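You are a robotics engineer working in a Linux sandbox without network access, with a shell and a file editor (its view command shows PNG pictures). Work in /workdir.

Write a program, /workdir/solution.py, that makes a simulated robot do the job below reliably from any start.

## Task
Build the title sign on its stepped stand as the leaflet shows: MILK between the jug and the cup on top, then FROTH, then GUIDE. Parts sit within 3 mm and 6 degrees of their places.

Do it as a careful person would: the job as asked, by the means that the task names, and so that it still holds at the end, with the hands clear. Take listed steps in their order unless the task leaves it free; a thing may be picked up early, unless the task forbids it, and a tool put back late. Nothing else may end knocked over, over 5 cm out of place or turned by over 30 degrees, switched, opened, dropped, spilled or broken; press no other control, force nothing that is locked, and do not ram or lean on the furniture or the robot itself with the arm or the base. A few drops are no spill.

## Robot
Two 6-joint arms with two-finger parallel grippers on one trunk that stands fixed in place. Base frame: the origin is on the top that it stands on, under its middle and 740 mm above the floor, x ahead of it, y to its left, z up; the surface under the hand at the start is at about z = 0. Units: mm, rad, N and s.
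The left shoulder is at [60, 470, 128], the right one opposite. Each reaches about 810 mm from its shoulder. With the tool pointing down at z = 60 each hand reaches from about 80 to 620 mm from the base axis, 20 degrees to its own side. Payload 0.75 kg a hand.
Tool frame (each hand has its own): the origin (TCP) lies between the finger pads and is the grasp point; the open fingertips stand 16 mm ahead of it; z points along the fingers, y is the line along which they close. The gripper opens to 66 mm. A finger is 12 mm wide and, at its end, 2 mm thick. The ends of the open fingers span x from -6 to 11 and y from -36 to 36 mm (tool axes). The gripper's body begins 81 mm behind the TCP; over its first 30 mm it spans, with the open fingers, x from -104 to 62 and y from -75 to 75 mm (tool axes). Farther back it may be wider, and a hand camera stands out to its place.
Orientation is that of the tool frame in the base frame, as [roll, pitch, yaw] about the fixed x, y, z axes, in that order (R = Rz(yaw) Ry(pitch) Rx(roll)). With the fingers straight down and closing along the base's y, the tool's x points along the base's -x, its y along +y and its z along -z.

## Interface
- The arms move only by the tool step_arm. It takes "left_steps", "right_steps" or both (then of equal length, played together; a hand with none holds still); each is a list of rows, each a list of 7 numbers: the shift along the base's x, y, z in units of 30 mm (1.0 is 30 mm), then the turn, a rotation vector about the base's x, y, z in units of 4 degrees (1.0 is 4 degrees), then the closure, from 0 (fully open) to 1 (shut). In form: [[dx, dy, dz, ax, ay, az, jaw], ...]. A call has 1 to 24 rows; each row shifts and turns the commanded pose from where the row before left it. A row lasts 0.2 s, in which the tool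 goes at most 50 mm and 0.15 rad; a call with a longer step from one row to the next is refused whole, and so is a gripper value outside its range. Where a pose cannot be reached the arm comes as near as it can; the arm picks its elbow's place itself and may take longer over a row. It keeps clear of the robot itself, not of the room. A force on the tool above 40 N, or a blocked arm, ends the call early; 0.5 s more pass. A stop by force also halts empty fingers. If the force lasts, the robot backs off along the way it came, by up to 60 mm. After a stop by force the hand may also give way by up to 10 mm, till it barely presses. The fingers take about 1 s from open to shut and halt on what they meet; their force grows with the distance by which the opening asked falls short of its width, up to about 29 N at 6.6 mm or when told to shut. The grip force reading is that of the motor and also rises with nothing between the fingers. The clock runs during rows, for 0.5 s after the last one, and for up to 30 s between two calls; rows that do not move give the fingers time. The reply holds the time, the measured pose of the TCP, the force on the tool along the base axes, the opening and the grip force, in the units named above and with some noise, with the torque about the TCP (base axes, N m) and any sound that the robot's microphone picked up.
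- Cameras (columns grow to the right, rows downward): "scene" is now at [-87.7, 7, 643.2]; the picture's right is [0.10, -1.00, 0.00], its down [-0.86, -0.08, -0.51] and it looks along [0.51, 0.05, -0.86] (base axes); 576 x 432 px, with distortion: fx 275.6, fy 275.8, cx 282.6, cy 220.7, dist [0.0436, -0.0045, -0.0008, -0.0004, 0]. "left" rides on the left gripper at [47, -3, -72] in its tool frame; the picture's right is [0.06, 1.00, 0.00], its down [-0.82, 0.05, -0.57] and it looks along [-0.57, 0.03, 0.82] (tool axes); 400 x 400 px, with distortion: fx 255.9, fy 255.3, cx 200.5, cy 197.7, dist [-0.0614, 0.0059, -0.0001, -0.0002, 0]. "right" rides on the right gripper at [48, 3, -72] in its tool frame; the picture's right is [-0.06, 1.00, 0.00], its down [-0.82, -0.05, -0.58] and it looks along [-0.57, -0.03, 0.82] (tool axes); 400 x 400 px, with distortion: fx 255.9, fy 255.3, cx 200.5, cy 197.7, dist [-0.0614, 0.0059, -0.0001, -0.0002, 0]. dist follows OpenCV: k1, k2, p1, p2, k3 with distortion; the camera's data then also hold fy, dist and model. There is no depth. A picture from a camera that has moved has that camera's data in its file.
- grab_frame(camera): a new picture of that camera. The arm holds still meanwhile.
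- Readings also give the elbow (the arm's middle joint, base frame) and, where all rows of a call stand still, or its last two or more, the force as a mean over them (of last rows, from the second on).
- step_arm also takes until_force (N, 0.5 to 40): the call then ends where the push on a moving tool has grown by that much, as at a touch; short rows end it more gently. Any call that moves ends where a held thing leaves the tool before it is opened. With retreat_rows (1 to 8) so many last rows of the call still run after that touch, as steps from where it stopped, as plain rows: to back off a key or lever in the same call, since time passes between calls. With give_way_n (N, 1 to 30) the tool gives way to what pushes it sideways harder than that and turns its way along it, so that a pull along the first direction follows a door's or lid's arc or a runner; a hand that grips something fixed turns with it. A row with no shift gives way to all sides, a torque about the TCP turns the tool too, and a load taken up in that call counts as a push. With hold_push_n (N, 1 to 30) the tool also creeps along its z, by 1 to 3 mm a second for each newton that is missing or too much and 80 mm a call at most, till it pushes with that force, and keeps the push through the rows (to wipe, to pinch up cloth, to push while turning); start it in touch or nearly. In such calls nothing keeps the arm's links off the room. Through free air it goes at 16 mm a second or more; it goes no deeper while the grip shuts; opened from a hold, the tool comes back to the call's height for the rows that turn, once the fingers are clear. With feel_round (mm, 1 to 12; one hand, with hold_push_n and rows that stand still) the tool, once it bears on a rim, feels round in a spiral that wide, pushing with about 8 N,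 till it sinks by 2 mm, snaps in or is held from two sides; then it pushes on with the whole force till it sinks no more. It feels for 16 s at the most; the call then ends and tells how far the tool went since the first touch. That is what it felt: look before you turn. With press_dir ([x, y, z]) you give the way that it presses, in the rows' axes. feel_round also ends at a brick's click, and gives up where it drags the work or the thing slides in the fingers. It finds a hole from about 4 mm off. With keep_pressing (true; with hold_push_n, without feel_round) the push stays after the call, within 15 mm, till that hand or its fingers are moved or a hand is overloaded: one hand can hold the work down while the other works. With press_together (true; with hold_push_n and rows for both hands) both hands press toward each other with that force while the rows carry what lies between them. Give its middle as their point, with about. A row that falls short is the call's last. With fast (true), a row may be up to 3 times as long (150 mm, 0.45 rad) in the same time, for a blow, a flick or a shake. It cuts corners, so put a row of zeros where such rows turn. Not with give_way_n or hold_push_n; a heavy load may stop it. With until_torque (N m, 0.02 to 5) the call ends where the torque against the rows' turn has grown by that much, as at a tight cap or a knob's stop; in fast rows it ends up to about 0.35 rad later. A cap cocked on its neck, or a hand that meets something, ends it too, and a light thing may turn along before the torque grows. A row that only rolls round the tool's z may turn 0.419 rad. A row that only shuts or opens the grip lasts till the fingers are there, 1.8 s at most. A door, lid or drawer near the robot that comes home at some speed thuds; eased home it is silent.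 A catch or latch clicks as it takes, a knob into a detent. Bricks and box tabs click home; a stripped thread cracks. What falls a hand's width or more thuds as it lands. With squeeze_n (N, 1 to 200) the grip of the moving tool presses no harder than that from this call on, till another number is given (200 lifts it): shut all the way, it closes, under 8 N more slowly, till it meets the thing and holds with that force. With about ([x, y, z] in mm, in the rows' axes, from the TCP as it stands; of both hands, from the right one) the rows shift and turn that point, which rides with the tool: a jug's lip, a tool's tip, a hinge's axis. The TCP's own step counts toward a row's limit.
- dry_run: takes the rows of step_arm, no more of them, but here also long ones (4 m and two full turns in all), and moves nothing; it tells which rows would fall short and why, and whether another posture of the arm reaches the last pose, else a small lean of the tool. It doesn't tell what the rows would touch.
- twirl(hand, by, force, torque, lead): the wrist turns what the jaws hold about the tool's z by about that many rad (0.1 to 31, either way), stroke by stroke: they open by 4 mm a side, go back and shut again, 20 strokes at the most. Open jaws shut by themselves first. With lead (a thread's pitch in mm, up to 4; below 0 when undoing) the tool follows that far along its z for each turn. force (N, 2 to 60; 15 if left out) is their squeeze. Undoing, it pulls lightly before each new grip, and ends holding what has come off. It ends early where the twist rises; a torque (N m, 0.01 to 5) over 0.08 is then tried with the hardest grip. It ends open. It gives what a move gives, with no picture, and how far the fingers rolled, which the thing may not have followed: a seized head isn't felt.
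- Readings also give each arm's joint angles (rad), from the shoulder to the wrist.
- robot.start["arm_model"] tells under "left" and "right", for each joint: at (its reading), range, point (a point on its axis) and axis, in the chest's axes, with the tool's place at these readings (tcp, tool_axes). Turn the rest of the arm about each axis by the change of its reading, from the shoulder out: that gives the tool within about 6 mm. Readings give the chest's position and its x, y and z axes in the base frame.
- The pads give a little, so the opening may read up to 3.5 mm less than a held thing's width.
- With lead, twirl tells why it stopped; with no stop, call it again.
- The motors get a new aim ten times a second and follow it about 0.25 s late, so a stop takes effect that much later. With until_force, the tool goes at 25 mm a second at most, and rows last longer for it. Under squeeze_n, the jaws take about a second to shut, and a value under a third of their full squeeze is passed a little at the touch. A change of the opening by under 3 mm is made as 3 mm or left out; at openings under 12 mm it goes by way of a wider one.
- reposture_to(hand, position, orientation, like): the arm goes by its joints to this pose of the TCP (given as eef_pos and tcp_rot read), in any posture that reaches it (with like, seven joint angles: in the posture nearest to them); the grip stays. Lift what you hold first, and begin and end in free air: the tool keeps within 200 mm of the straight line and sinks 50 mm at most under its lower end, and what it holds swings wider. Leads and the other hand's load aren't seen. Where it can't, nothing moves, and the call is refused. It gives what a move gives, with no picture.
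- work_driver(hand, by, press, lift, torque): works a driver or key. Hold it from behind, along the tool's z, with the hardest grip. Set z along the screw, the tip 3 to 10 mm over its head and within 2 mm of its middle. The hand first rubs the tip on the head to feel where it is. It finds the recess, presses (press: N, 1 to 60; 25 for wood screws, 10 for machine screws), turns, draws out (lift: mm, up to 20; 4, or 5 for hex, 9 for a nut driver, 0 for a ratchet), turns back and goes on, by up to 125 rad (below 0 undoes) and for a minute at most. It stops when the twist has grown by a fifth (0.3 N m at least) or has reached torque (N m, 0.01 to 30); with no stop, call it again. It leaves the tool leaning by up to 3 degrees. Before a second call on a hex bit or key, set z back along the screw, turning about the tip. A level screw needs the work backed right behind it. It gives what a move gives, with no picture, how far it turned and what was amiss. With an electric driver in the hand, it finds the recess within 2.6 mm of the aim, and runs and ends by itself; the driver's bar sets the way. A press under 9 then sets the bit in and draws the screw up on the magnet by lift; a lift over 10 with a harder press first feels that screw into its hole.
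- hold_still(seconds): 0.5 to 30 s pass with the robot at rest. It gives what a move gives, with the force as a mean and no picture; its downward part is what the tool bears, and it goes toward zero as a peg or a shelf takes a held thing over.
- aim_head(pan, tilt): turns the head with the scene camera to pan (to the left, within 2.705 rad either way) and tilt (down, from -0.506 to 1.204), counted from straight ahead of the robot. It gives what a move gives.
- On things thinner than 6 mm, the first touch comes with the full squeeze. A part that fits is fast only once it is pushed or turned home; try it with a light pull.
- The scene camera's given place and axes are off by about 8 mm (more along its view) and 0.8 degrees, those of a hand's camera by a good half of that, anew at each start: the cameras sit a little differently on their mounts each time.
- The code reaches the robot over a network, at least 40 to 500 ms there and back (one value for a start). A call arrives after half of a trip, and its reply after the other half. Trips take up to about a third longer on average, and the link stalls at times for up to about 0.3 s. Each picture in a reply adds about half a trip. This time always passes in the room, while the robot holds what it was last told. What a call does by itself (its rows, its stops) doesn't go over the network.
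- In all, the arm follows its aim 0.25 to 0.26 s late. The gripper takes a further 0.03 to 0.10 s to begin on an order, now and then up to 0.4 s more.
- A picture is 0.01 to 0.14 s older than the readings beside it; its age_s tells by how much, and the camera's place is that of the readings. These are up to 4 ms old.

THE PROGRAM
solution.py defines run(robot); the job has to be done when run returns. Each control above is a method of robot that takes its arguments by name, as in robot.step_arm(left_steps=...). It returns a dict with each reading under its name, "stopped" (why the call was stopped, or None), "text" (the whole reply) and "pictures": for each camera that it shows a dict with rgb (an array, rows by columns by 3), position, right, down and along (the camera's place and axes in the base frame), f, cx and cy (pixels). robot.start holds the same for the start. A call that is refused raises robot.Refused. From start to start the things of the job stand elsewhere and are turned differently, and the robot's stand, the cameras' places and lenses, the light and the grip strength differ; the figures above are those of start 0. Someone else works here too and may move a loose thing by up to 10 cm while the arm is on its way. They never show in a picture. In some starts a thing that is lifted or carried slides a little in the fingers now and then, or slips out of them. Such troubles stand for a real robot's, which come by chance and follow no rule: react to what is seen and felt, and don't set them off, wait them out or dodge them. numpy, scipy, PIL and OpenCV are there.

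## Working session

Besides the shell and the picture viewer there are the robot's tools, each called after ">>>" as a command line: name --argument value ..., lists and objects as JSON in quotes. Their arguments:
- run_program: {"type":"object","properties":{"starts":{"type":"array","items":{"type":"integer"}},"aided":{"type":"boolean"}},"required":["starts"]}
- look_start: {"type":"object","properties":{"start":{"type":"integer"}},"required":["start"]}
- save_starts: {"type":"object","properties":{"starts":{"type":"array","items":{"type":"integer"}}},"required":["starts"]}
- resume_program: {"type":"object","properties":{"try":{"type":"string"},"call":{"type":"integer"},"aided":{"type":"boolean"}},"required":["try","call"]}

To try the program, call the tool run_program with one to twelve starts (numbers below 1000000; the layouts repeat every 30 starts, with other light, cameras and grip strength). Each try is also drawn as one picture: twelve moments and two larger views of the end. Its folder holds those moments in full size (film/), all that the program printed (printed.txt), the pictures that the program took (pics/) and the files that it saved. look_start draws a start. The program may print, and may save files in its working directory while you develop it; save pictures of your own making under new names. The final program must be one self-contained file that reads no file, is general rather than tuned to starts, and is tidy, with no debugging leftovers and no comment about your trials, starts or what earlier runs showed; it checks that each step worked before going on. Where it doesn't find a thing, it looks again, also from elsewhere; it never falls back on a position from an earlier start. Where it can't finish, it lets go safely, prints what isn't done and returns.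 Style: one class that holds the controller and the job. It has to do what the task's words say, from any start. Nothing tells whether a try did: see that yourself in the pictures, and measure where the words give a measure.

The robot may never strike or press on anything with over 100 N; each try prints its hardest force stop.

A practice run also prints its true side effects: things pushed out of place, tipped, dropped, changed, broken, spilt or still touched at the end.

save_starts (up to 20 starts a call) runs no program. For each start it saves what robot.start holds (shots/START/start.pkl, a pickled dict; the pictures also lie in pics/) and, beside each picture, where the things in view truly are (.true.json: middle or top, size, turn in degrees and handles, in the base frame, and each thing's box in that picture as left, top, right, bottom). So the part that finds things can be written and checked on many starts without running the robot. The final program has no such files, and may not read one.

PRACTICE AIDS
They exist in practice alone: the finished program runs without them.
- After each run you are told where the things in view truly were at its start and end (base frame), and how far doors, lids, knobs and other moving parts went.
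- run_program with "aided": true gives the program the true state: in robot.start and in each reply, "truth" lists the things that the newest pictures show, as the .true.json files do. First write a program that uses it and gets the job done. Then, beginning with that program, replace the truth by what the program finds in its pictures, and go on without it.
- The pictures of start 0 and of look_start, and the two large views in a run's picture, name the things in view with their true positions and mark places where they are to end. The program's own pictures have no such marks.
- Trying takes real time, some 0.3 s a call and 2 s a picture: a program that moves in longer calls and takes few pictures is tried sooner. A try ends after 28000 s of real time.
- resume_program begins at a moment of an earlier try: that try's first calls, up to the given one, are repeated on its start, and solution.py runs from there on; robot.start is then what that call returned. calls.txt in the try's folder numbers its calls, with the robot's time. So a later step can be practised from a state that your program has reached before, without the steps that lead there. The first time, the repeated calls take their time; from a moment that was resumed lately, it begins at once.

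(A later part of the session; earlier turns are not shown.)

```bash
cd /workdir && cat src/g_core.py
```

```text
class SignBuilder:
    """Holds the map of the table, drives both arms and does the job."""

    def __init__(self, robot):
        self.robot = robot
        self.covariance = np.zeros((0, 0))
        self.things = []
        self.obstacles = []
        self.stopped = None
        self.arms = [self.make_arm(name) for name in SIDES]

    def make_arm(self, name):
        start = self.robot.start
        arm = Record(name=name, side=SIDES[name], errors=np.zeros(len(ARM_DOUBT)),
                     state=self.new_state(np.diag(ARM_DOUBT ** 2)), local=np.eye(4),
                     sag=np.zeros(6), lead=np.zeros(6), held=None, hold=None, grip=None)
        self.read(arm, start)
        arm.command, arm.aim, arm.opening = arm.joints, arm.joints, arm.width
        view = make_view(start['pictures'][name])
        arm.mount = camera_mount(view, inv(chain(arm.side, arm.joints)[0]) @ view.pose, arm.width)
        return arm

    # ------------------------------------------------------------ the map

    def new_state(self, covariance):
        """Adds unknowns to the joint estimate; returns their indices."""
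        count = len(self.covariance)
        self.covariance = np.pad(self.covariance, (0, len(covariance)))
        self.covariance[count:, count:] = covariance
        return np.arange(count, len(self.covariance))

    def put_on_map(self, thing, pose, place, angle, parent=None):
        """Notes where a thing is, give or take `place` mm and `angle` degrees."""
        thing.pose, thing.parent = pose, parent
        if thing.state is None:
            thing.state = self.new_state(np.eye(6))
        self.covariance[thing.state] = self.covariance[:, thing.state] = 0
        self.loosen(thing, place, angle)
        if not among(thing, self.things):
            self.things.append(thing)
        return thing

    def take_off_map(self, thing):
        self.things = [other for other in self.things if other is not thing]

    def loosen(self, thing, place, angle):
        """Allows for a slide and a turn; single numbers mean on a level."""
        level_axes = np.isscalar(place)
        self.covariance[np.ix_(thing.state, thing.state)] += spread(
            np.eye(4) if level_axes else thing.pose, (place, place, 0.05) if level_axes else place,
            (0.02, 0.02, angle) if level_axes else angle)

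    def family(self, thing):
        return [other for other in self.things if among(thing, ancestry(other))]

    def carry(self, thing, pose):
        """Moves a thing on the map, with all that rides on it."""
        motion = pose @ inv(thing.pose)
        for member in self.family(thing):
            member.pose = motion @ member.pose

    def refine(self, view, things, reaches=(4, 2, 2), lead=None, guesses=(None,), needed=0.0):
        """Fits things to a picture and updates map and calibration if they match.

        With guesses for the pose of `lead` (a thing or the view), the best one is used.
        """
        movers = [view]
        for thing in things:
            movers += [link for link in ancestry(thing) if not among(link, movers)]
        links = np.zeros((6 * len(movers), len(self.covariance)))
        links[:6, view.state] = view.rates
        for number, thing in enumerate(movers[1:], 1):
            links[6 * number:6 * number + 6, thing.state] = np.eye(6)
        prior = links @ self.covariance @ links.T
        prior[:6, :6] += view.jitter
        blockers = self.things + view.riders
        saved = [(item, item.pose) for item in [view] + blockers]
        judged = things if lead is None or lead is view else [t for t in things if among(lead, ancestry(t))]
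        best = Record(score=-1.0)
        for guess in guesses:
            start = np.zeros(len(prior))
            if guess is not None:
                at = 6 * next(i for i, mover in enumerate(movers) if mover is lead)
                start[at:at + 6] = gap(guess, lead.pose)
            nudges, posterior = fit(view, things, blockers, movers, prior, reaches, start)
            scores, counts = agreement(view, judged, blockers)
            score = scores @ counts / (counts.sum() + 5)
            if score > best.score:
                best = Record(score=score, nudges=nudges, posterior=posterior)
            for item, pose in saved:
                item.pose = pose
        if best.score < needed:
            return best.score
        gain = self.covariance @ links.T @ inv(prior)
        self.covariance -= gain @ (prior - best.posterior) @ gain.T
        self.covariance = (self.covariance + self.covariance.T) / 2
        change = gain @ best.nudges
        for thing in sorted(self.things, key=lambda t: -len(list(ancestry(t)))):
            self.carry(thing, nudge(thing.pose, change[thing.state]))
        for arm in self.arms:
            arm.errors = arm.errors + change[arm.state]
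        seen_from = nudge(view.pose, best.nudges[:6])
        for rider in view.riders:
            rider.pose = seen_from @ inv(view.pose) @ rider.pose
        view.pose = seen_from
        if view.arm is not None:
            view.arm.local = np.eye(4)
            view.arm.local = view.pose @ inv(self.tool(view.arm) @ view.arm.mount)
        return best.score

    def snap(self, arm):
        """A picture from a hand's camera, posed by the calibrated readings."""
        view = make_view(self.robot.grab_frame(camera=arm.name)['pictures'][arm.name])
        self.covariance[arm.state, arm.state] += (0.01 * ARM_DOUBT) ** 2
        arm.local = np.eye(4)
        view.pose = self.tool(arm) @ arm.mount
        view.arm, view.state, view.riders = arm, arm.state, []
        view.rates = error_rates(arm.side, arm.joints + arm.errors[:6], view.pose[:3, 3])
        view.jitter = spread(view.pose, 0.6, 0.2)
        mask_fingers(view, arm.mount, max(arm.width, arm.grip.width if arm.held else 0))
        if arm.held:
            arm.held.pose, arm.held.parent = self.tool(arm) @ arm.hold, view
            view.riders.append(arm.held)
        return view

    def showing(self, view, least=12):
        """The things of which the view should show enough to judge them."""
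        edges = visible_edges(view, self.things, self.things + view.riders)
        counts = np.bincount(edges.owner, minlength=len(self.things))
        return [thing for thing, count in zip(self.things, counts) if count >= least]

    def score(self, view, thing):
        scores, counts = agreement(view, [thing], self.things + view.riders)
        return scores[0] * counts[0] / (counts[0] + 5)

    def doubt(self, thing):
        return np.sqrt(self.covariance[thing.state[:2], thing.state[:2]].max())

    # ------------------------------------------------------------ moving

    def read(self, arm, reply):
        axes = Rotation.from_euler('xyz', reply[arm.name + '_tcp_rot']).as_matrix()
        joints = joints_for(arm.side, frame(reply[arm.name + '_eef_pos'], axes))
        coarse = np.delete(reply[arm.name + '_joint angles'], 2)
        arm.joints = joints if joints is not None and np.abs(joints - coarse).max() < 0.05 else coarse
        arm.width = reply[arm.name + '_grip_width']

    def tool(self, arm, joints=None):
        """Where the tool truly is at these readings (by default the present ones)."""
        base, hand = mountings(arm.side, arm.errors)
        joints = arm.joints if joints is None else joints
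        return arm.local @ base @ chain(arm.side, joints + arm.errors[:6])[0] @ hand

    def joints(self, arm, pose):
        """The readings at which the tool truly has this pose; None if out of reach."""
        base, hand = mountings(arm.side, arm.errors)
        joints = joints_for(arm.side, inv(arm.local @ base) @ pose @ inv(hand))
        if joints is None:
            return None
        joints = joints - arm.errors[:6]
        return joints if ((joints > JOINT_LOW) & (joints < JOINT_HIGH)).all() else None

    def send(self, arm, commands, **options):
        """Plays joint commands, one a row. Returns False if the robot cut them short."""
        poses = [chain(arm.side, joints)[0] for joints in [arm.command] + commands]
        closure = float(np.clip(1 - arm.opening / FULL_OPENING, 0, 1))
        rows = [(gap(b, a) / np.repeat((30, 4 * DEG), 3)).tolist() + [closure]
                for a, b in zip(poses, poses[1:])]
        arm.command = commands[-1]
        for first in range(0, len(rows), 24):
            reply = self.robot.step_arm(**{arm.name + '_steps': rows[first:first + 24]}, **options)
            for each in self.arms:
                self.read(each, reply)
            self.stopped = reply['stopped']
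            if self.stopped:
                arm.command, arm.aim = arm.joints + arm.sag, arm.joints
                return False
        return True

    def follow(self, arm, path, pace=45.0, free=True):
        """Goes through joint waypoints at `pace` mm a row, allowing for sag and friction.

        In free air the sag is learned anew from where the arm comes to rest.
        """
        commands, before, last = [arm.command], arm.joints, arm.joints if free else arm.aim
        for joints in path:
            band, way = dead_band(arm.side, joints), joints - last
            arm.lead = np.where(np.abs(way) > 1.5e-3, np.sign(way), arm.lead)
            start, end = commands[-1], joints + arm.sag + band * arm.lead
            samples = [chain(arm.side, q)[0] for q in np.linspace(start, end, 2 + int(np.abs(end - start).sum() * 3))]
            strides = np.max([apart(a, b) for a, b in zip(samples, samples[1:])], 0) * (len(samples) - 1)
            count = int(max(strides[0] / pace, strides[1] / (pace / 6))) + 1
            commands += list(np.linspace(start, end, count + 1)[1:])
            last = joints
        arm.aim = last
        if not self.send(arm, commands[1:] + [commands[-1]] * (pace > 20)):
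            return False
        if free:
            lag = arm.command - arm.joints
            moved = (np.abs(way) > 2e-3) & (np.abs(arm.joints - before) > 2e-3)
            arm.sag = np.where(moved, lag - band * arm.lead, np.clip(arm.sag, lag - band, lag + band))
            arm.lead = (lag - arm.sag) / band
        return True

    def glide(self, arm, poses, pace=12.0, free=True):
        """Takes the tool through poses along straight lines."""
        path, last = [], self.tool(arm, None if free else arm.aim)
        for pose in poses:
            step = gap(pose, last)
            count = int(norm(step[:3]) / 25) + 1
            path += [self.joints(arm, nudge(last, step * (k + 1) / count)) for k in range(count)]
            last = pose
        if any(joints is None for joints in path):
            raise Setback('out of reach')
        return self.follow(arm, path, pace, free)

    def settle(self, arm, pose, point=FINGERTIP, tolerance=0.8, tries=6):
        """Brings a point of the tool to rest within `tolerance`, and twice that in height."""
        for _ in range(tries):
            miss = apply(self.tool(arm), point) - apply(pose, point)
            if norm(miss * (1, 1, 0.5)) < tolerance and apart(self.tool(arm), pose)[1] < 1:
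                break
            self.glide(arm, [pose])
        return apply(self.tool(arm), point) - apply(pose, point)

    def set_jaws(self, arm, opening, rows=1):
        arm.opening = opening
        return self.send(arm, [arm.command] * rows)

    # ------------------------------------------------------------ planning

    def surroundings(self, but=None):
        return [thing for thing in self.things + self.obstacles if thing is not but]

    def swept(self, arm, joints):
        """Points on the hand, the forearm and what the hand holds."""
        tool, (_, _, pivots) = self.tool(arm, joints), chain(arm.side, joints)
        points = [apply(tool, hand_points(max(arm.width, arm.opening))),
                  np.linspace(pivots[2], pivots[4], 8) - (0, 0, 40)]
        if arm.held:
            points.append(apply(tool @ arm.hold, box_points(arm.held.shape.low, arm.held.shape.high, 12)))
        return np.vstack(points)

    def room(self, arm, joints, things):
        points = self.swept(arm, joints)
        return min(clearance(points, things), points[:, 2].min())

    def raised(self, arm, joints, height, pull):
        """The posture with the tool higher up and drawn toward the shoulder."""
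        pose = self.tool(arm, joints)
        inward = unit((shoulder(arm.side) - pose[:3, 3]) * (1, 1, 0))
        for extra in range(0, 150, 15):
            joints = self.joints(arm, frame(inward * (pull + extra) + (0, 0, height)) @ pose)
            if joints is not None and joints[2] > 0.55:
                return joints
        return None

    def route(self, arm, goal):
        """Joint waypoints to the goal that keep clear of everything on the map."""
        things, start = self.surroundings(), arm.joints
        rooms = [self.room(arm, joints, things) for joints in (start, goal)]
        ends = [self.tool(arm, joints)[:3, 3] for joints in (start, goal)]
        best = None
        for pull, rise in product((0, 80, 160), (0, 25, 50, 90, 140, 200)):
            top = max(ends[0][2], ends[1][2], 90 if norm(ends[0] - ends[1]) > 100 else 0) + rise
            path = [self.raised(arm, joints, top - end[2], pull) for joints, end in zip((start, goal), ends)]
            if any(joints is None for joints in path):
                continue
            path, worst = [start] + path + [goal], 0.0
            for a, b in zip(path, path[1:]):
                for joints in np.linspace(a, b, 2 + int(np.abs(b - a) @ (22, 20, 20, 10, 10, 6)))[1:]:
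                    place = self.tool(arm, joints)[:3, 3]
                    wanted = min([22] + [room - 3 + 0.25 * norm(place - end)
                                         for room, end in zip(rooms, ends)])
                    worst = min(worst, self.room(arm, joints, things) - wanted)
                    if best and worst < best[0]:
                        break
            if best is None or worst > best[0]:
                best = worst, path[1:]
            if worst == 0:
                break
        if best is None or best[0] < -10:
            raise Setback('no clear way')
        return best[1]

    def travel(self, arm, pose):
        """Takes the tool to a pose in free air, the other arm first making way."""
        arm.local = np.eye(4)
        goal = self.joints(arm, pose)
        if goal is None:
            raise Setback('out of reach')
        path = self.route(arm, goal)
        path = [b for a, b in zip([arm.joints] + path, path) if np.abs(b - a).max() > 0.01] or [goal]
        return self.follow(arm, path)

    def park(self, arm):
        self.travel(arm, shift(250, 470 * arm.side, 280) @ DOWN)

    def grip_cost(self, arm, grip, pose, thing, margin):
        """What it costs to work a part at `pose` with this grip; infinite if it can't be done."""
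        tool = pose @ grip.pose
        postures = [self.joints(arm, shift(z=height) @ tool) for height in (0, 40)]
        if any(joints is None for joints in postures):
            return np.inf
        cost = max(0, 1.0 - postures[1][2]) ** 2 * 12 + max(0, np.abs(postures[0][5]) - 2.6) * 8
        points = apply(tool, hand_points(grip.width + margin))
        room = min(clearance(points, [t for t in self.surroundings(thing)
                                      if not (is_rail(thing) and t.kind == 'stand')]), points[:, 2].min())
        if postures[1][2] < 0.45 or room < 1:
            return np.inf
        return cost + max(0, 5 - room) ** 2 / 5

    def options(self, thing, pose, margin):
        return {(a, g): self.grip_cost(arm, grip, pose, thing, margin)
                for a, arm in enumerate(self.arms) for g, grip in enumerate(GRIPS[thing.kind])}

    def plan(self, thing, targets):
        """The arm, the grip and the place for the next move of a part toward its target."""
        grips = GRIPS[thing.kind]
        taking = self.options(thing, thing.pose, 0)
        best = np.inf, None
        for target in targets:
            placing = self.options(thing, target, 0)
            for (a, g), cost in taking.items():
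                cost += placing[a, g] + grips[g].cost
                if cost < best[0]:
                    best = cost, (self.arms[a], grips[g], target)
        return best


class Setback(Exception):
    """A step that could not be done as planned."""
```

```bash
cd /workdir && cat harness.py solution.py ds.py
```

```text
from core import *
import core, os, json, pickle, time
np.set_printoptions(precision=2,suppress=True,linewidth=220)
def truths(n):
    T=[]
    for c in('scene','left','right'):
        for t in json.load(open(f'/workdir/shots/{n%30}/pics/000_{c}.true.json'))['things']:
            if not any(t['name']==u['name'] and t['centre']==u['centre'] for u in T): T.append(t)
    return T
def draw(view,things,scale=2,blockers=None):
    im=cv2.resize(view.rgb[:,:,::-1].copy(),None,fx=scale,fy=scale,interpolation=cv2.INTER_CUBIC)
    if things:
        e=visible_edges(view,things,blockers or things)
        for p,o in zip(e.pixels,e.owner):
            cv2.circle(im,tuple(int(x) for x in np.round(((p+.5)*scale-.5)*4)),3,(255,0,255) if things[o].parent is view else (0,0,255),-1,cv2.LINE_AA,2)
    return np.ascontiguousarray(im[::-1,::-1]) if view.size[0]==400 else im
def grid(ims,cols,out='/workdir/tmp/a.png'):
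    ims=list(ims)
    while len(ims)%cols: ims.append(ims[0]*0)
    cv2.imwrite(out,np.vstack([np.hstack(ims[i:i+cols]) for i in range(0,len(ims),cols)]))
class Dev(SignBuilder):
    n=0
    def seed(s,n=None):
        n=int(os.getcwd().split('start')[1].split('_')[0]) if n is None else n; s.start=n; s.rails=[]; s.pieces=[]
        for t in truths(n):
            x,y,z=t['centre']; a=t['yaw']; k=t['name']
            if k.startswith('stepped'): s.stand=s.put_on_map(make_thing('stand',None),level(x,y,0,a),1,.5)
            if 'rail' in k: s.rails.append(s.put_on_map(make_thing('rail6' if 'six' in k else 'rail5',None),level(x,y,0,a),1.5,.6))
            if k in('letter d','letter m'):
                rack=s.put_on_map(make_thing('rack',None),level(x,y,0,a)@shift(69 if k[-1]=='d' else 23,-28,0),(1.5,1.5,.3),(.02,.02,.6))
                for c,(u,v) in zip('DEFGHIIK' if k[-1]=='d' else 'LMORTU',RACK_SEATS):
                    if c=='R' and not any(t['name']=='letter r' and t['centre'][2]>35 for t in truths(n)): continue
                    s.pieces.append(s.put_on_map(make_thing(c,None),rack.pose@shift(u,v,RACK_HEIGHT),(.5,.5,.2),(.3,.3,1.5),rack))
            if 'jug' in k or 'cup' in k or (k=='letter r' and 25<z<35): s.pieces.append(s.put_on_map(make_thing('jug' if 'jug' in k else 'cup' if 'cup' in k else 'R',None),level(x,y,TAB,a),1.5,1.5))
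        SHAPES['leaflet']=make_shape([prism([[(85,0),(260,0),(260,450),(235,450),(85,130)]],'x',-200,200,'x')],100,[((-200,95,0),(200,260,130)),((-200,130,0),(200,260,220)),((-200,170,0),(200,260,450))])
        s.obstacles.append(make_thing('leaflet',s.stand.pose))
    mlog=[]
    def follow(s,arm,path,pace=45.,free=True):
        d=dict(side=arm.side,c0=arm.command,q0=arm.joints,pace=pace,free=free,n=len(path),held=arm.held and arm.held.kind,sag=arm.sag)
        r=super().follow(arm,path,pace,free); d.update(c=arm.command,q=arm.joints,aim=arm.aim); s.mlog.append(d); pickle.dump(s.mlog,open('mlog.pkl','wb')); return r
    def save(s,view,name):
        im=draw(view,s.things+view.riders); cv2.putText(im,'%d %s'%(s.n,name),(5,24),0,.8,(0,255,255),2)
        cv2.imwrite('d%03d.jpg'%s.n,im,[1,88]); s.n+=1
import sys; sys.path.insert(0,'/workdir')
from harness import *
class X(Dev):
    def look(s,arm,name='',big=False):
        v=s.snap(arm); p=v.pose; th=s.showing(v)
        if big: sc=s.refine(v,th,(8,5,3,2),v,camera_guesses(v,th,36))
        else: sc=s.refine(v,th)
        g=gap(v.pose,p); msg='look %d %s %s sc %.2f dcam %s'%(s.n,arm.name[0],name,sc,np.r_[g[:3],g[3:]/DEG])
        if arm.held:
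            h=arm.held; h.pose=v.pose@inv(arm.mount)@arm.hold; p=h.pose
            fit(v,[h],s.things+[h],[h],spread(h.pose,(1.5,.5,1.5),(1.5,3,1.5)),(6,3,2))
            arm.hold=arm.mount@inv(v.pose)@h.pose; g=gap(inv(p)@h.pose,np.eye(4)); msg+=' held %.2f %s'%(s.score(v,h),np.r_[g[:3],g[3:]/DEG])
        s.save(v,name); return v
    def rel(s,arm,T,name):
        g=gap(inv(T)@s.tool(arm)@arm.hold,np.eye(4)); print('  ',name,np.r_[g[:3],g[3:]/DEG],'w',arm.width,s.stopped or '')
    def settle(s,arm,pose,point=FINGERTIP,tolerance=.8,tries=6):
        out=[]
        for _ in range(tries+1):
            miss=apply(s.tool(arm),point)-apply(pose,point); out.append(miss.round(1))
            if np.linalg.norm(miss*(1,1,.5))<tolerance and apart(s.tool(arm),pose)[1]<1 or _==tries: break
            s.glide(arm,[pose])
        print('   settle',*out)
    def pick(s,arm,t,grip):
        arm.opening=grip.width+16; arm.grip=grip
        s.travel(arm,shift(z=38)@t.pose@grip.pose); v=s.look(arm,'pre '+t.kind); print('   score',s.score(v,t))
        T=t.pose@grip.pose
        s.glide(arm,[shift(z=18)@T]); s.settle(arm,shift(z=18)@T,tolerance=2)
        s.glide(arm,[T]); s.settle(arm,T,tolerance=1.2,tries=3)
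        s.set_jaws(arm,0)
        hold=inv(s.tool(arm))@t.pose; ideal=inv(grip.pose); g=gap(hold,ideal); print('   closed w',arm.width,np.r_[g[:3],g[3:]/DEG])
        arm.hold=nudge(ideal,g*(1,0,1,0,1,0)); arm.held=t; s.take_off_map(t)
        s.glide(arm,[shift(z=16)@s.tool(arm),shift(z=40)@T],free=True); s.look(arm,'lifted')
    def release(s,arm,T,parent):
        t=arm.held; s.set_jaws(arm,arm.grip.width+8); arm.held=None
        s.put_on_map(t,T,(.5,.5,.5),(.4,.4,1.5 if not is_rail(t) else .2),parent)
        s.glide(arm,[shift(z=40)@s.tool(arm)]); arm.opening=50; s.set_jaws(arm,50); v=s.look(arm,'after'); g=gap(inv(T)@t.pose,np.eye(4)); print('   after score',s.score(v,t),np.r_[g[:3],g[3:]/DEG])
    def rail(s,t,row):
        y,z=STEP_SEATS[row]; T=s.stand.pose@shift(0,y,z); c,(arm,grip,T)=s.plan(t,[T,T@turn(z=180)]); L=inv(s.stand.pose)@T
        print('RAIL',row,arm.name,grip.pose[:3,3],c)
        for a in s.arms:
            if a is not arm: s.park(a)
        s.pick(arm,t,grip)
        roll=turn(x=4*np.sign(L[0,0])*(row>0))
        at=lambda h:s.stand.pose@L@shift(z=h)@roll@inv(arm.hold)
        s.travel(arm,at(36)); s.look(arm,'over'); s.glide(arm,[at(20)]); s.look(arm,'near'); s.settle(arm,at(19))
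        T=s.stand.pose@L; s.rel(arm,T,'hover')
        s.glide(arm,[at(11)],6,False); s.rel(arm,T,'11')
        s.glide(arm,[at(4)],6,False); s.rel(arm,T,'4'); s.look(arm,'down')
        s.release(arm,s.stand.pose@L,s.stand); return t,L[0,0]>0
    def piece(s,t,rail,i,mode,off=(0,0)):
        r,fw=rail; L=turn(z=0 if fw else 180)@shift(slot_x(i,int(r.kind[-1])),0,16); c,p=s.plan(t,[r.pose@L])
        if not p: print('skip',t.kind); return
        arm,grip,T=p; print('PIECE',t.kind,mode,off,arm.name,apply(grip.pose,FINGERTIP),grip.facing,np.arccos(-grip.pose[2,2])/DEG)
        for a in s.arms:
            if a is not arm and abs(s.tool(a)[1,3])<400: s.park(a)
        s.pick(arm,t,grip)
        f=grip.facing; corner=np.array([9*f,-4,-TAB])
        def at(x,y,h,tilt=0): return r.pose@L@shift(f*x+off[0],-y+off[1],h+TAB)@frame(corner)@turn(x=tilt,y=f*tilt)@frame(-corner)@inv(arm.hold)
        tab=lambda:apply(arm.hold,(0,0,-TAB))
        if mode=='tilt':
            s.travel(arm,at(-1.5,-1.5,25,5)); s.look(arm,'over'); s.glide(arm,[at(-1.5,-1.5,5,5)]); s.look(arm,'near'); s.settle(arm,at(-1.5,-1.5,4,5),tab()); T=r.pose@L; s.rel(arm,T,'hover')
            for name,P in(('touch',[at(-1.5,-1.5,-3,5)]),('slide',[at(2.5,2.5,-4,5)]),('sink',[at(2,2,-8,3)]),('seat',[at(0,0,-13,0)])):
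                s.glide(arm,P,3,False); s.rel(arm,T,name)
        else:
            s.travel(arm,at(0,0,25)); s.look(arm,'over'); s.glide(arm,[at(0,0,5)]); s.look(arm,'near'); s.settle(arm,at(0,0,4),tab(),.5,8); T=r.pose@L; s.rel(arm,T,'hover')
            s.glide(arm,[at(0,0,-4)],3,False); s.rel(arm,T,'touch')
            if (inv(T)@s.tool(arm)@arm.hold)[2,3]>TAB-2:
                if mode=='feel':
                    rep=s.robot.step_arm(**{arm.name+'_steps':[[0,0,0,0,0,0,1.]]*4},hold_push_n=5,feel_round=3,press_dir=[0,0,-1]); print(rep['stopped'],rep['text'][:400])
                    s.read(arm,rep); arm.command=arm.joints+arm.sag; arm.aim=arm.joints; s.rel(arm,T,'felt')
                else:
                    for k in range(2):
                        s.glide(arm,[at(a*np.cos(b),a*np.sin(b),-5) for a,b in zip(np.linspace(1+2*k,3+2*k,24),np.arange(24)*np.pi/4)],3,False); s.rel(arm,T,'wiggle')
                        if (inv(T)@s.tool(arm)@arm.hold)[2,3]<TAB-2: break
            if mode!='feel': s.glide(arm,[at(0,0,-13)],3,False); s.rel(arm,T,'seat')
        s.look(arm,'down'); s.rel(arm,T,'seen')
        s.release(arm,r.pose@L,r)
def run(robot):
    s=X(robot); s.seed()
    for arm in s.arms:
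        for yaw,p in((0,(-60,-150,190)),(-70,(-200,-60,200))):
            s.travel(arm,s.stand.pose@shift(p[0]*arm.side,p[1],p[2])@turn(z=90+yaw*arm.side)@DOWN); s.look(arm,'cal',True)
        print(arm.errors[:6]/DEG,arm.errors[6:9],arm.errors[12:15]); s.park(arm)
    five=[r for r in s.rails if r.kind=='rail5']; R={}
    R[2]=s.rail(five[0],2); R[1]=s.rail(five[1],1); R[0]=s.rail([r for r in s.rails if r.kind=='rail6'][0],0)
    get=lambda k:[p for p in s.pieces if p.kind==k and p.parent.kind=='rack'][0]
    for k,row,i,mode,off in(('I',0,2,'plain',(0,0)),('O',1,2,'tilt',(0,0)),('T',1,3,'feel',(1.2,1.2)),('F',1,0,'tilt',(1,-1)),('I',2,2,'plain',(1.2,1.2)),('G',2,0,'tilt',(-1,1)),('U',2,1,'plain',(-1.5,-1.5)),('M',0,1,'tilt',(0,0))):
        s.piece(get(k),R[row],i,mode,off)
import sys,cv2,numpy as np,glob
from harness import grid
run=glob.glob('/workdir/runs/'+sys.argv[1])[0]; sz=int(sys.argv[3])
grid([cv2.resize(cv2.imread(f'{run}/d{int(i):03d}.jpg'),(sz,sz),interpolation=cv2.INTER_AREA) for i in sys.argv[4:]],int(sys.argv[2]))
```

```bash
cd /workdir && grep -n "PIECE" -A14 runs/010_start0/printed.txt | sed -n 1,150p | cut -c1-170 | tail -75; ls runs/010_start0 | tr '\n' ' '
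```

```text
58:PIECE T feel (1.2, 1.2) right [ 0.  0. 33.] 1 10.000000000000012
59-   score 0.8304348629028151
60-   settle [0.7 0.2 1.7]
61-   settle [-1.  -0.9  0. ] [-0.1 -0.3 -1.8]
62-   closed w 11.2 [-0.24 -0.35 -1.63  0.56  0.09  0.15]
63-   settle [-1.8  1.1 -0.4] [ 0.5 -0.9 -1.2] [-0.9  0.4 -1. ] [ 1.6 -0.6 -0.9] [ 1.7 -0.7 -0.7] [ 1.5 -1.3 -1.7] [ 0.5 -1.3 -1.5] [-1.   0.1  0.7] [-0.5  1.   1.4]
64-   hover [ 0.27  0.64 16.43  0.18  0.22  0.32] w 11.2 
65-   touch [-0.17 -0.19  5.63  0.06  0.17  0.23] w 11.2 
66-   seen [ 0.29 -0.21  5.99 -0.07 -0.1   0.29] w 11.2 
67-   after score 0.8162312232472482 [ 0.1  -0.2   0.36  0.05 -0.01  0.15]
68:PIECE F tilt (1, -1) left [-8.  0. 33.] 1 0.0
69-   score 0.7814170570708452
70-   settle [ 0.5 -0.  -0.5]
71-   settle [0.4 0.1 1.6]
72-   closed w 11.2 [-0.21 -0.38  0.7   0.2  -0.37 -0.08]
73-   settle [ 0.1  0.8 -2.2] [ 0.6  1.2 -3.8] [-0.1 -1.   1. ] [-0.3  0.4  0.3]
74-   hover [ 0.08 -0.79 16.32  4.97  4.9  -0.04] w 11.2 
75-   touch [0.29 0.49 9.19 5.18 4.98 0.3 ] w 11.2 
76-   slide [ 0.87 -0.18  6.54  5.22  5.24  0.53] w 11.2 
77-   sink [0.64 0.39 4.05 3.29 3.49 0.49] w 11.2 
78-   seat [ 0.38  0.56  0.32  0.59 -0.02  0.69] w 11.2 
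79-   seen [ 0.74 -0.05  0.5   0.49  0.01  0.31] w 11.2 
80-   after score 0.7704066942473328 [ 0.48 -0.13  0.14  0.19  0.15  0.09]
81:PIECE I plain (1.2, 1.2) left [ 0.  0. 33.] -1 10.000000000000012
82-   score 0.7419051229150944
83-   settle [ 0.6  2.7 -0.3] [-0.5 -0.  -1.4]
84-   settle [ 2.1 -0.7  1. ] [-0.1 -0.2 -1. ]
85-   closed w 11.2 [ 0.01  0.31 -0.67  0.06  0.17  0.39]
86-   settle [ 0.3 -2.7  4. ] [-0.7 -1.4  1.4] [-0.6 -1.4  1.3] [-0.7 -1.2  1.3] [-0.9  0.1  1. ] [-1.1  0.3  0.9] [-0.6  0.6  0.9] [1.1 0.5 0.7] [0.7 0.5 0.7]
87-   hover [ 0.56  1.88 15.67  0.13 -0.23 -0.06] w 11.2 
88-   touch [ 0.61  3.09 15.48  0.13 -0.28  0.22] w 11.2 
89-   wiggle [ 3.15  3.48 14.69  0.33 -0.7  -0.  ] w 11.2 
90-   wiggle [-0.12  3.11  9.14 -0.24 -0.1  -0.1 ] w 10.9 
91-   seat [-0.27  3.68  4.03 -0.15 -0.31  0.51] w 11.0 
92-   seen [-0.97  3.24  4.12  0.08 -0.28  0.83] w 11.0 
93-   after score 0.2033533709285663 [-0.15  0.25 -0.15 -0.16 -0.05 -0.02]
94:PIECE G tilt (-1, 1) left [ 0.    0.   35.82] 1 0.0
95-   score 0.7704501111357197
96-   settle [ 1.4 -0.1 -0.5]
97-   settle [-0.5 -1.   0.4]
98-   closed w 11.4 [-0.69 -1.16 -1.53  0.16 -0.    0.  ]
99-   settle [3.5 0.7 5.6] [2.6 0.5 5.9] [ 1.1 -3.2  4.5] [-1.  -4.   4.1] [-1.3 -4.2  4. ] [-2.3 -3.8  1. ] [-2.5 -2.  -2.4]
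100-   hover [ 0.7  -0.82 13.63  4.92  5.2  -0.34] w 11.3 
101-   touch [ 1.76  3.15 12.97  5.43  4.43  0.07] w 11.3 
102-   slide [ 1.52  4.07 13.17  5.46  4.4   0.47] w 11.3 
103-   sink [ 1.73  3.46 13.21  3.74  2.03  0.59] w 11.3 
104-   seat [ 0.79  4.79  9.78  0.54 -1.63  0.84] w 10.9 
105-   seen [ 0.88  4.42  9.91  0.64 -2.07  1.04] w 10.9 
106-   after score 0.1927927121503017 [ 0.19  0.1  -0.03 -0.    0.05 -0.04]
107:PIECE U plain (-1.5, -1.5) right [10.  0. 33.] 1 10.000000000000012
108-   score 0.7918492502267609
109-   settle [-0.6 -0.4 -0.8]
110-   settle [-0.4  0.8  2.3] [-0.7 -0.7 -1.6] [-2.3  0.  -2.6] [-1.4  0.7 -1.6]
111-   closed w 10.9 [ 1.49  0.54  0.11 -0.14  0.17  0.07]
112-   settle [1.2 0.5 8.1] [ 2.1 -2.8 -3. ] [ 2.4 -2.7 -2.8] [ 1.  -4.4 -3.2] [-2.9  1.7 -0.5] [-0.3  0.6 -2.3] [-0.4  0.  -2.2] [ 0.  -1.8 -1.8] [ 2.1 -0.5 -1.3]
113-   hover [-1.19  0.59 13.75  0.38 -0.06 -0.16] w 11.2 
114-   touch [-3.93 -1.81 12.31  0.23  0.64  0.16] w 11.2 
115-   wiggle [-3.43 -1.6  12.2   0.45  0.51  0.23] w 11.2 
116-   wiggle [-2.95 -1.35 11.81  0.4   0.63  0.53] w 11.2 
117-   seat [-2.64  0.21  4.22  0.52  0.62 -0.12] w 11.9 
118-   seen [-2.43  0.16  4.09  0.65  0.77 -0.43] w 11.9 
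119-   after score 0.16101860102785948 [ 0.12  0.37 -0.04 -0.22  0.05  0.11]
120:PIECE M tilt (0, 0) right [ 8.  0. 33.] 1 38.00000000000001
121-   score 0.7435575899491317
122-   settle [ 2.5 -0.6  3. ] [-0.2 -0.6 -3.3]
123-   settle [0.1 0.1 2.3]
124-   closed w 11.2 [ 0.79  0.1   0.81 -0.03 -0.16 -0.  ]
125-   settle [-0.3 -0.3  0.3]
126-   hover [-0.23  0.18 16.37  5.15  4.86 -0.08] w 11.2 
127-   touch [-0.96 -0.09  9.83  4.82  5.37 -0.07] w 11.2 
128-   slide [ 2.93 -1.93  5.34  4.64  5.28  0.32] w 11.2 
129-   sink [ 4.29 -2.02  2.91  2.95  3.18 -0.06] w 11.2 
130-   seat [ 2.36 -0.14 -0.3   0.05  0.07 -0.16] w 11.2 
131-   seen [ 1.79  0.39  1.85 -0.18  2.26 -0.13] w 11.2 
132-   after score 0.9013254546067911 [ 0.01  0.05  0.2  -0.06  0.06 -0.18]
calls.txt d000.jpg d001.jpg d002.jpg d003.jpg d004.jpg d005.jpg d006.jpg d007.jpg d008.jpg d009.jpg d010.jpg d011.jpg d012.jpg d013.jpg d014.jpg d015.jpg d016.jpg d017.jpg d018.jpg d019.jpg d020.jpg d021.jpg d022.jpg d023.jpg d024.jpg d025.jpg d026.jpg d027.jpg d028.jpg d029.jpg d030.jpg d031.jpg d032.jpg d033.jpg d034.jpg d035.jpg d036.jpg d037.jpg d038.jpg d039.jpg d040.jpg d041.jpg d042.jpg d043.jpg d044.jpg d045.jpg d046.jpg d047.jpg d048.jpg d049.jpg d050.jpg d051.jpg d052.jpg d053.jpg d054.jpg d055.jpg d056.jpg d057.jpg d058.jpg d059.jpg d060.jpg d061.jpg d062.jpg d063.jpg d064.jpg d065.jpg d066.jpg d067.jpg d068.jpg d069.jpg film film.png mlog.pkl pics printed.txt solution.py 
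```

View /workdir/tmp/a.png

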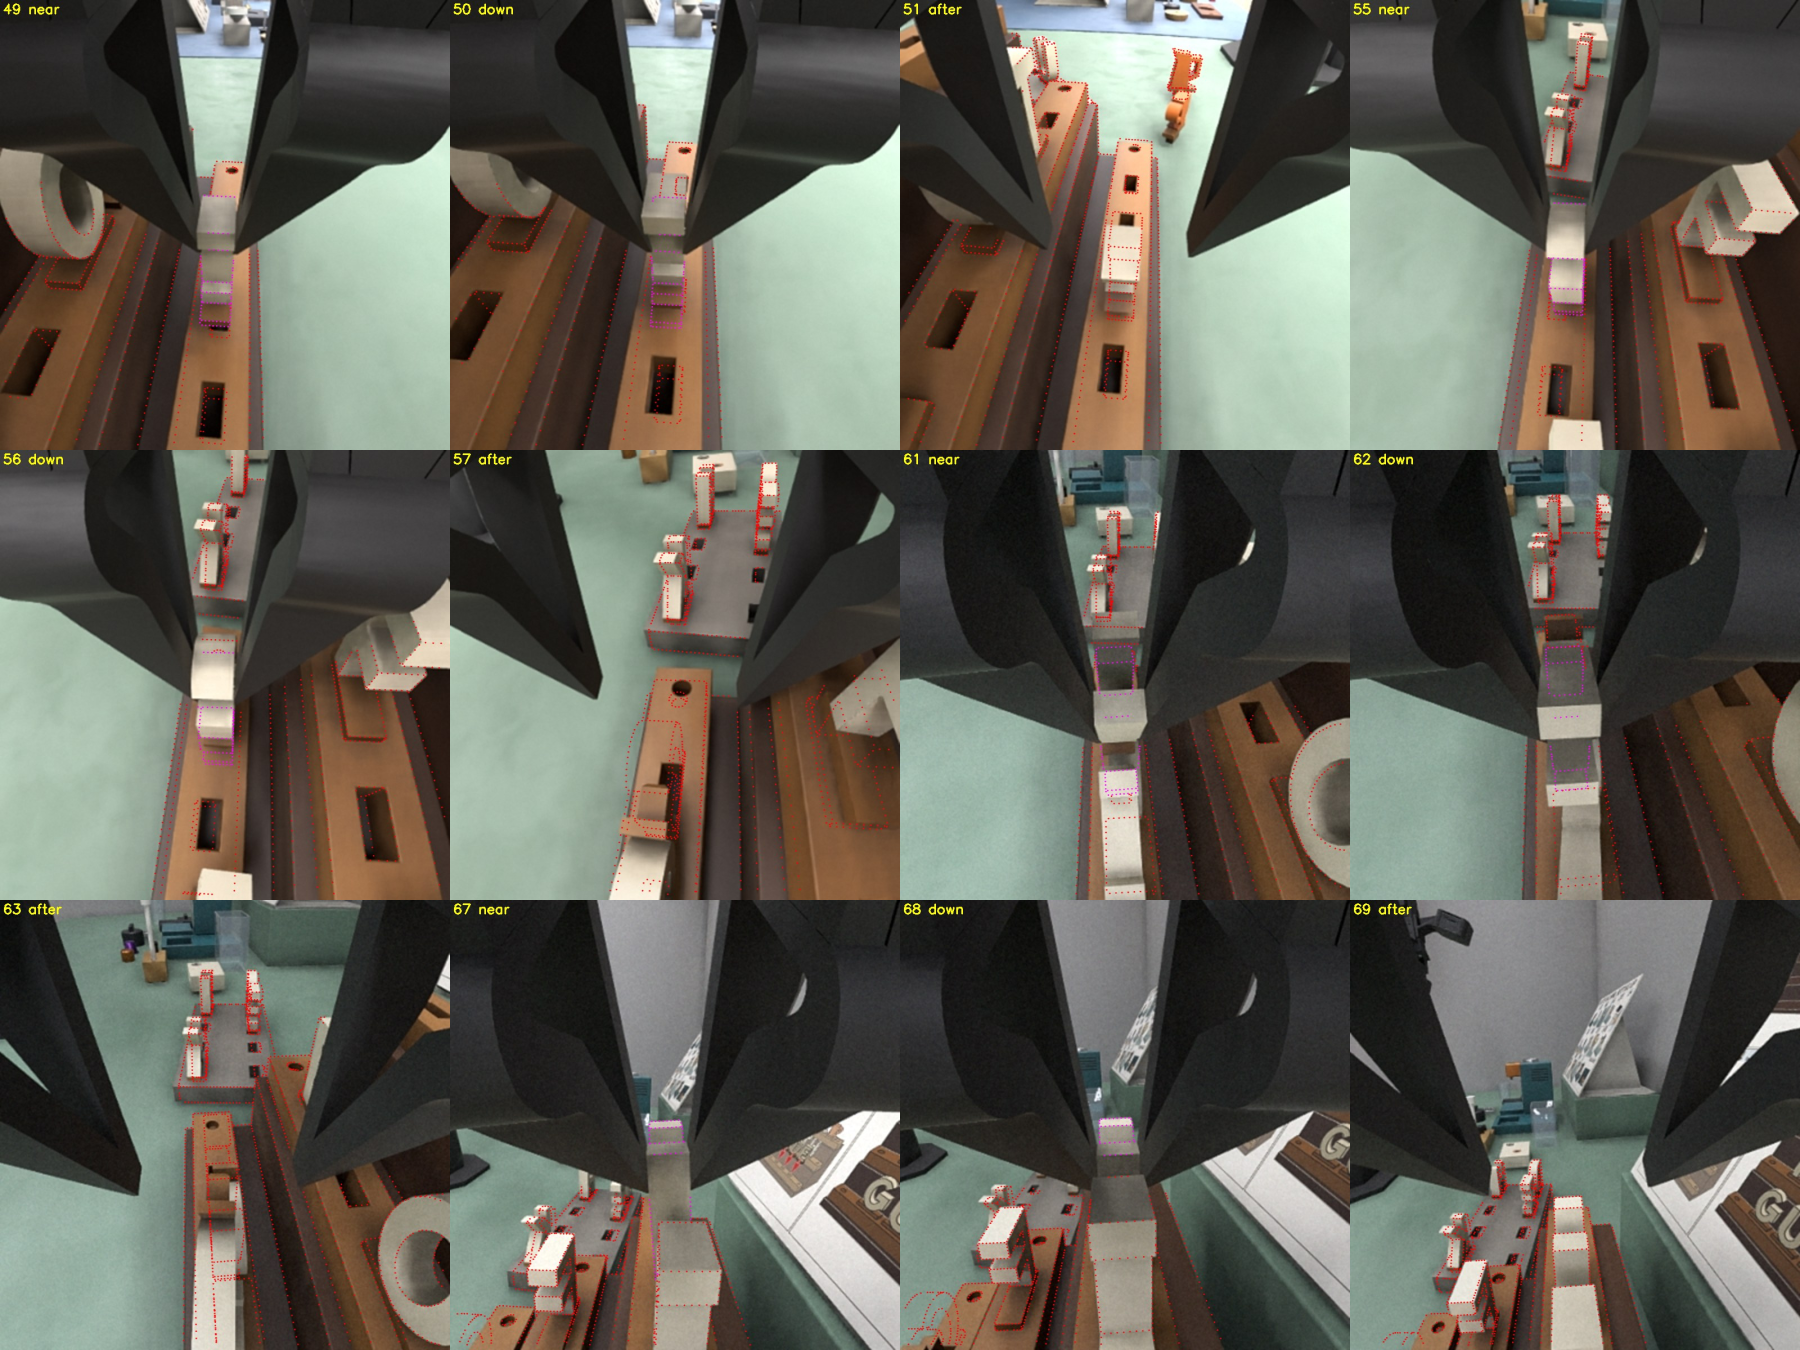

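```bash
cd /workdir && sed -n 1,57p runs/010_start0/printed.txt | cut -c1-170; python ds.py 010_start0 4 450 4 5 6 7 8 9 10 11 12 13 14 15
```

```text
[-1.43 -0.21  0.07  3.58  0.85  2.18] [-0.12  0.64 -0.06] [0.52 1.04 0.36]
[-0.26  0.08 -0.06  0.12  0.38 -1.65] [ 0.07  0.31 -0.09] [ 0.21 -0.17  0.49]
RAIL 2 left [ 3.  0. 23.] 0.01402282882249363
   score 0.8023105194799259
   settle [-0.6  0.8  1. ]
   settle [-0.3 -0.1  1.1]
   closed w 27.2 [-0.79  0.68 -0.27 -0.06  0.02  0.07]
   settle [ 1.2  1.4 -0.4] [0.4 1.2 0.4] [-1.7  1.6  0.1] [-0.1  0.4  0.5]
   hover [ 0.42  0.16 19.47 -3.98  0.02 -0.05] w 27.1 
   11 [-0.67 -2.01 12.48 -4.52 -0.14 -0.07] w 27.2 
   4 [-0.63 -1.91 12.36 -4.52 -0.25 -0.14] w 27.2 
   after score 0.3606282989330488 [-0.14  0.05  0.17  0.08  0.09 -0.16]
RAIL 1 right [-19.82   0.    23.28] 0.7377736839398276
   score 0.7915936498853886
   settle [ 1.4 -1.8 -0.5] [-0.6 -1.  -2.2]
   settle [0.  1.1 1.5] [-0.6 -1.8 -1.6] [-0.1  0.2  0.1]
   closed w 27.2 [ 1.43 -0.67  0.67  0.16  0.23 -0.21]
   settle [1.6 1.7 2.9] [-1.6  0.7 -4. ] [-2.6  1.  -0.2] [-0.1  1.5  1. ] [-0.5 -1.7  1.1] [-0.1 -0.5  0.5]
   hover [-0.55  0.03 19.46 -4.15  0.22  0.06] w 27.2 
   11 [ 1.93 -0.48 12.44 -4.06 -0.7   0.04] w 27.2 
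   4 [ 2.48 -0.38 11.77 -4.23 -1.1   0.16] w 27.2 
   after score 0.2914927142971149 [ 0.15  0.31  0.29 -0.05 -0.08  0.01]
RAIL 0 right [22.65 -0.   23.06] 1.9718241102488787
   score 0.8359591491055255
   settle [ 1.4 -1.6  0.6] [-2.  -1.6 -1.8] [-1.3  1.1  0.2]
   settle [ 0.3 -0.4  1.3]
   closed w 27.2 [-0.24  0.65  0.48 -0.04  0.53 -0.21]
   settle [-0.7  2.1 -1.3] [-0.3  0.  -0.7]
   hover [ 0.01 -0.39 18.22 -0.1  -0.21  0.12] w 27.2 
   11 [ 0.83  1.16 11.13  0.26  0.35 -0.29] w 27.2 
   4 [ 0.12  0.66  7.88  0.37  0.75 -0.05] w 27.2 
   after score 0.8679121816699837 [-0.27 -0.06 -0.13  0.02  0.04  0.07]
PIECE I plain (0, 0) left [ 2.  0. 36.] -1 29.99999999999999
   score 0.6852509919527304
   settle [-0.2  0.3 -0.6]
   settle [-1.  -0.6 -0.4] [-0.5  0.3 -1.6]
   closed w 11.2 [-1.13  0.31 -1.4  -0.12 -0.11 -0.08]
   settle [-0.3  0.8  2. ] [0.4 0.1 0.2]
   hover [-0.07  0.38 15.2   0.04  0.09  0.27] w 11.2 
   touch [ 0.02 -0.75 10.77  0.29 -0.73 -0.05] w 11.2 
   wiggle [-0.52 -0.07  6.63 -0.36 -0.29 -0.48] w 11.2 
   seat [-0.44  0.73  0.71 -0.18 -0.36 -0.17] w 11.2 
   seen [-0.68  0.21  0.83 -0.24 -0.3  -0.06] w 11.2 
   after score 0.7843830684889824 [ 0.11  0.16  0.41  0.28 -0.06 -0.34]
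PIECE O tilt (0, 0) right [ 6.  0. 33.] 1 20.00000000000001
   score 0.6773476251884235
   settle [-2.5  2.4 -2.5] [-1.6  0.8  0.5]
   settle [0.8 1.1 5.1] [-1.5  0.2 -1.5] [ 1.4 -1.2  1. ] [ 1.4  0.3 -0.3]
   closed w 11.3 [-0.02  0.69 -0.17 -0.25  0.14 -0.13]
   settle [-0.7  1.5  1.3] [-3.   1.5 -1.3] [-2.8 -1.2 -1.9] [ 0.2 -0.6 -0.7]
   hover [ 0.08  0.8  15.34  4.7   4.96 -0.15] w 11.3 
   touch [-1.88  3.11 12.61  5.41  5.66 -0.21] w 11.3 
   slide [ 1.55 -1.57  9.09  5.28  5.51  0.24] w 11.3 
   sink [ 2.   -1.57  4.95  3.24  3.65 -0.05] w 11.3 
   seat [-0.51 -0.04  0.63  0.45  0.48  0.19] w 11.3 
   seen [-0.78  0.58  0.89  0.89  0.86  0.1 ] w 11.3 
   after score 0.5997866845527883 [ 0.18  0.23 -0.08  0.06  0.01  0.07]
```

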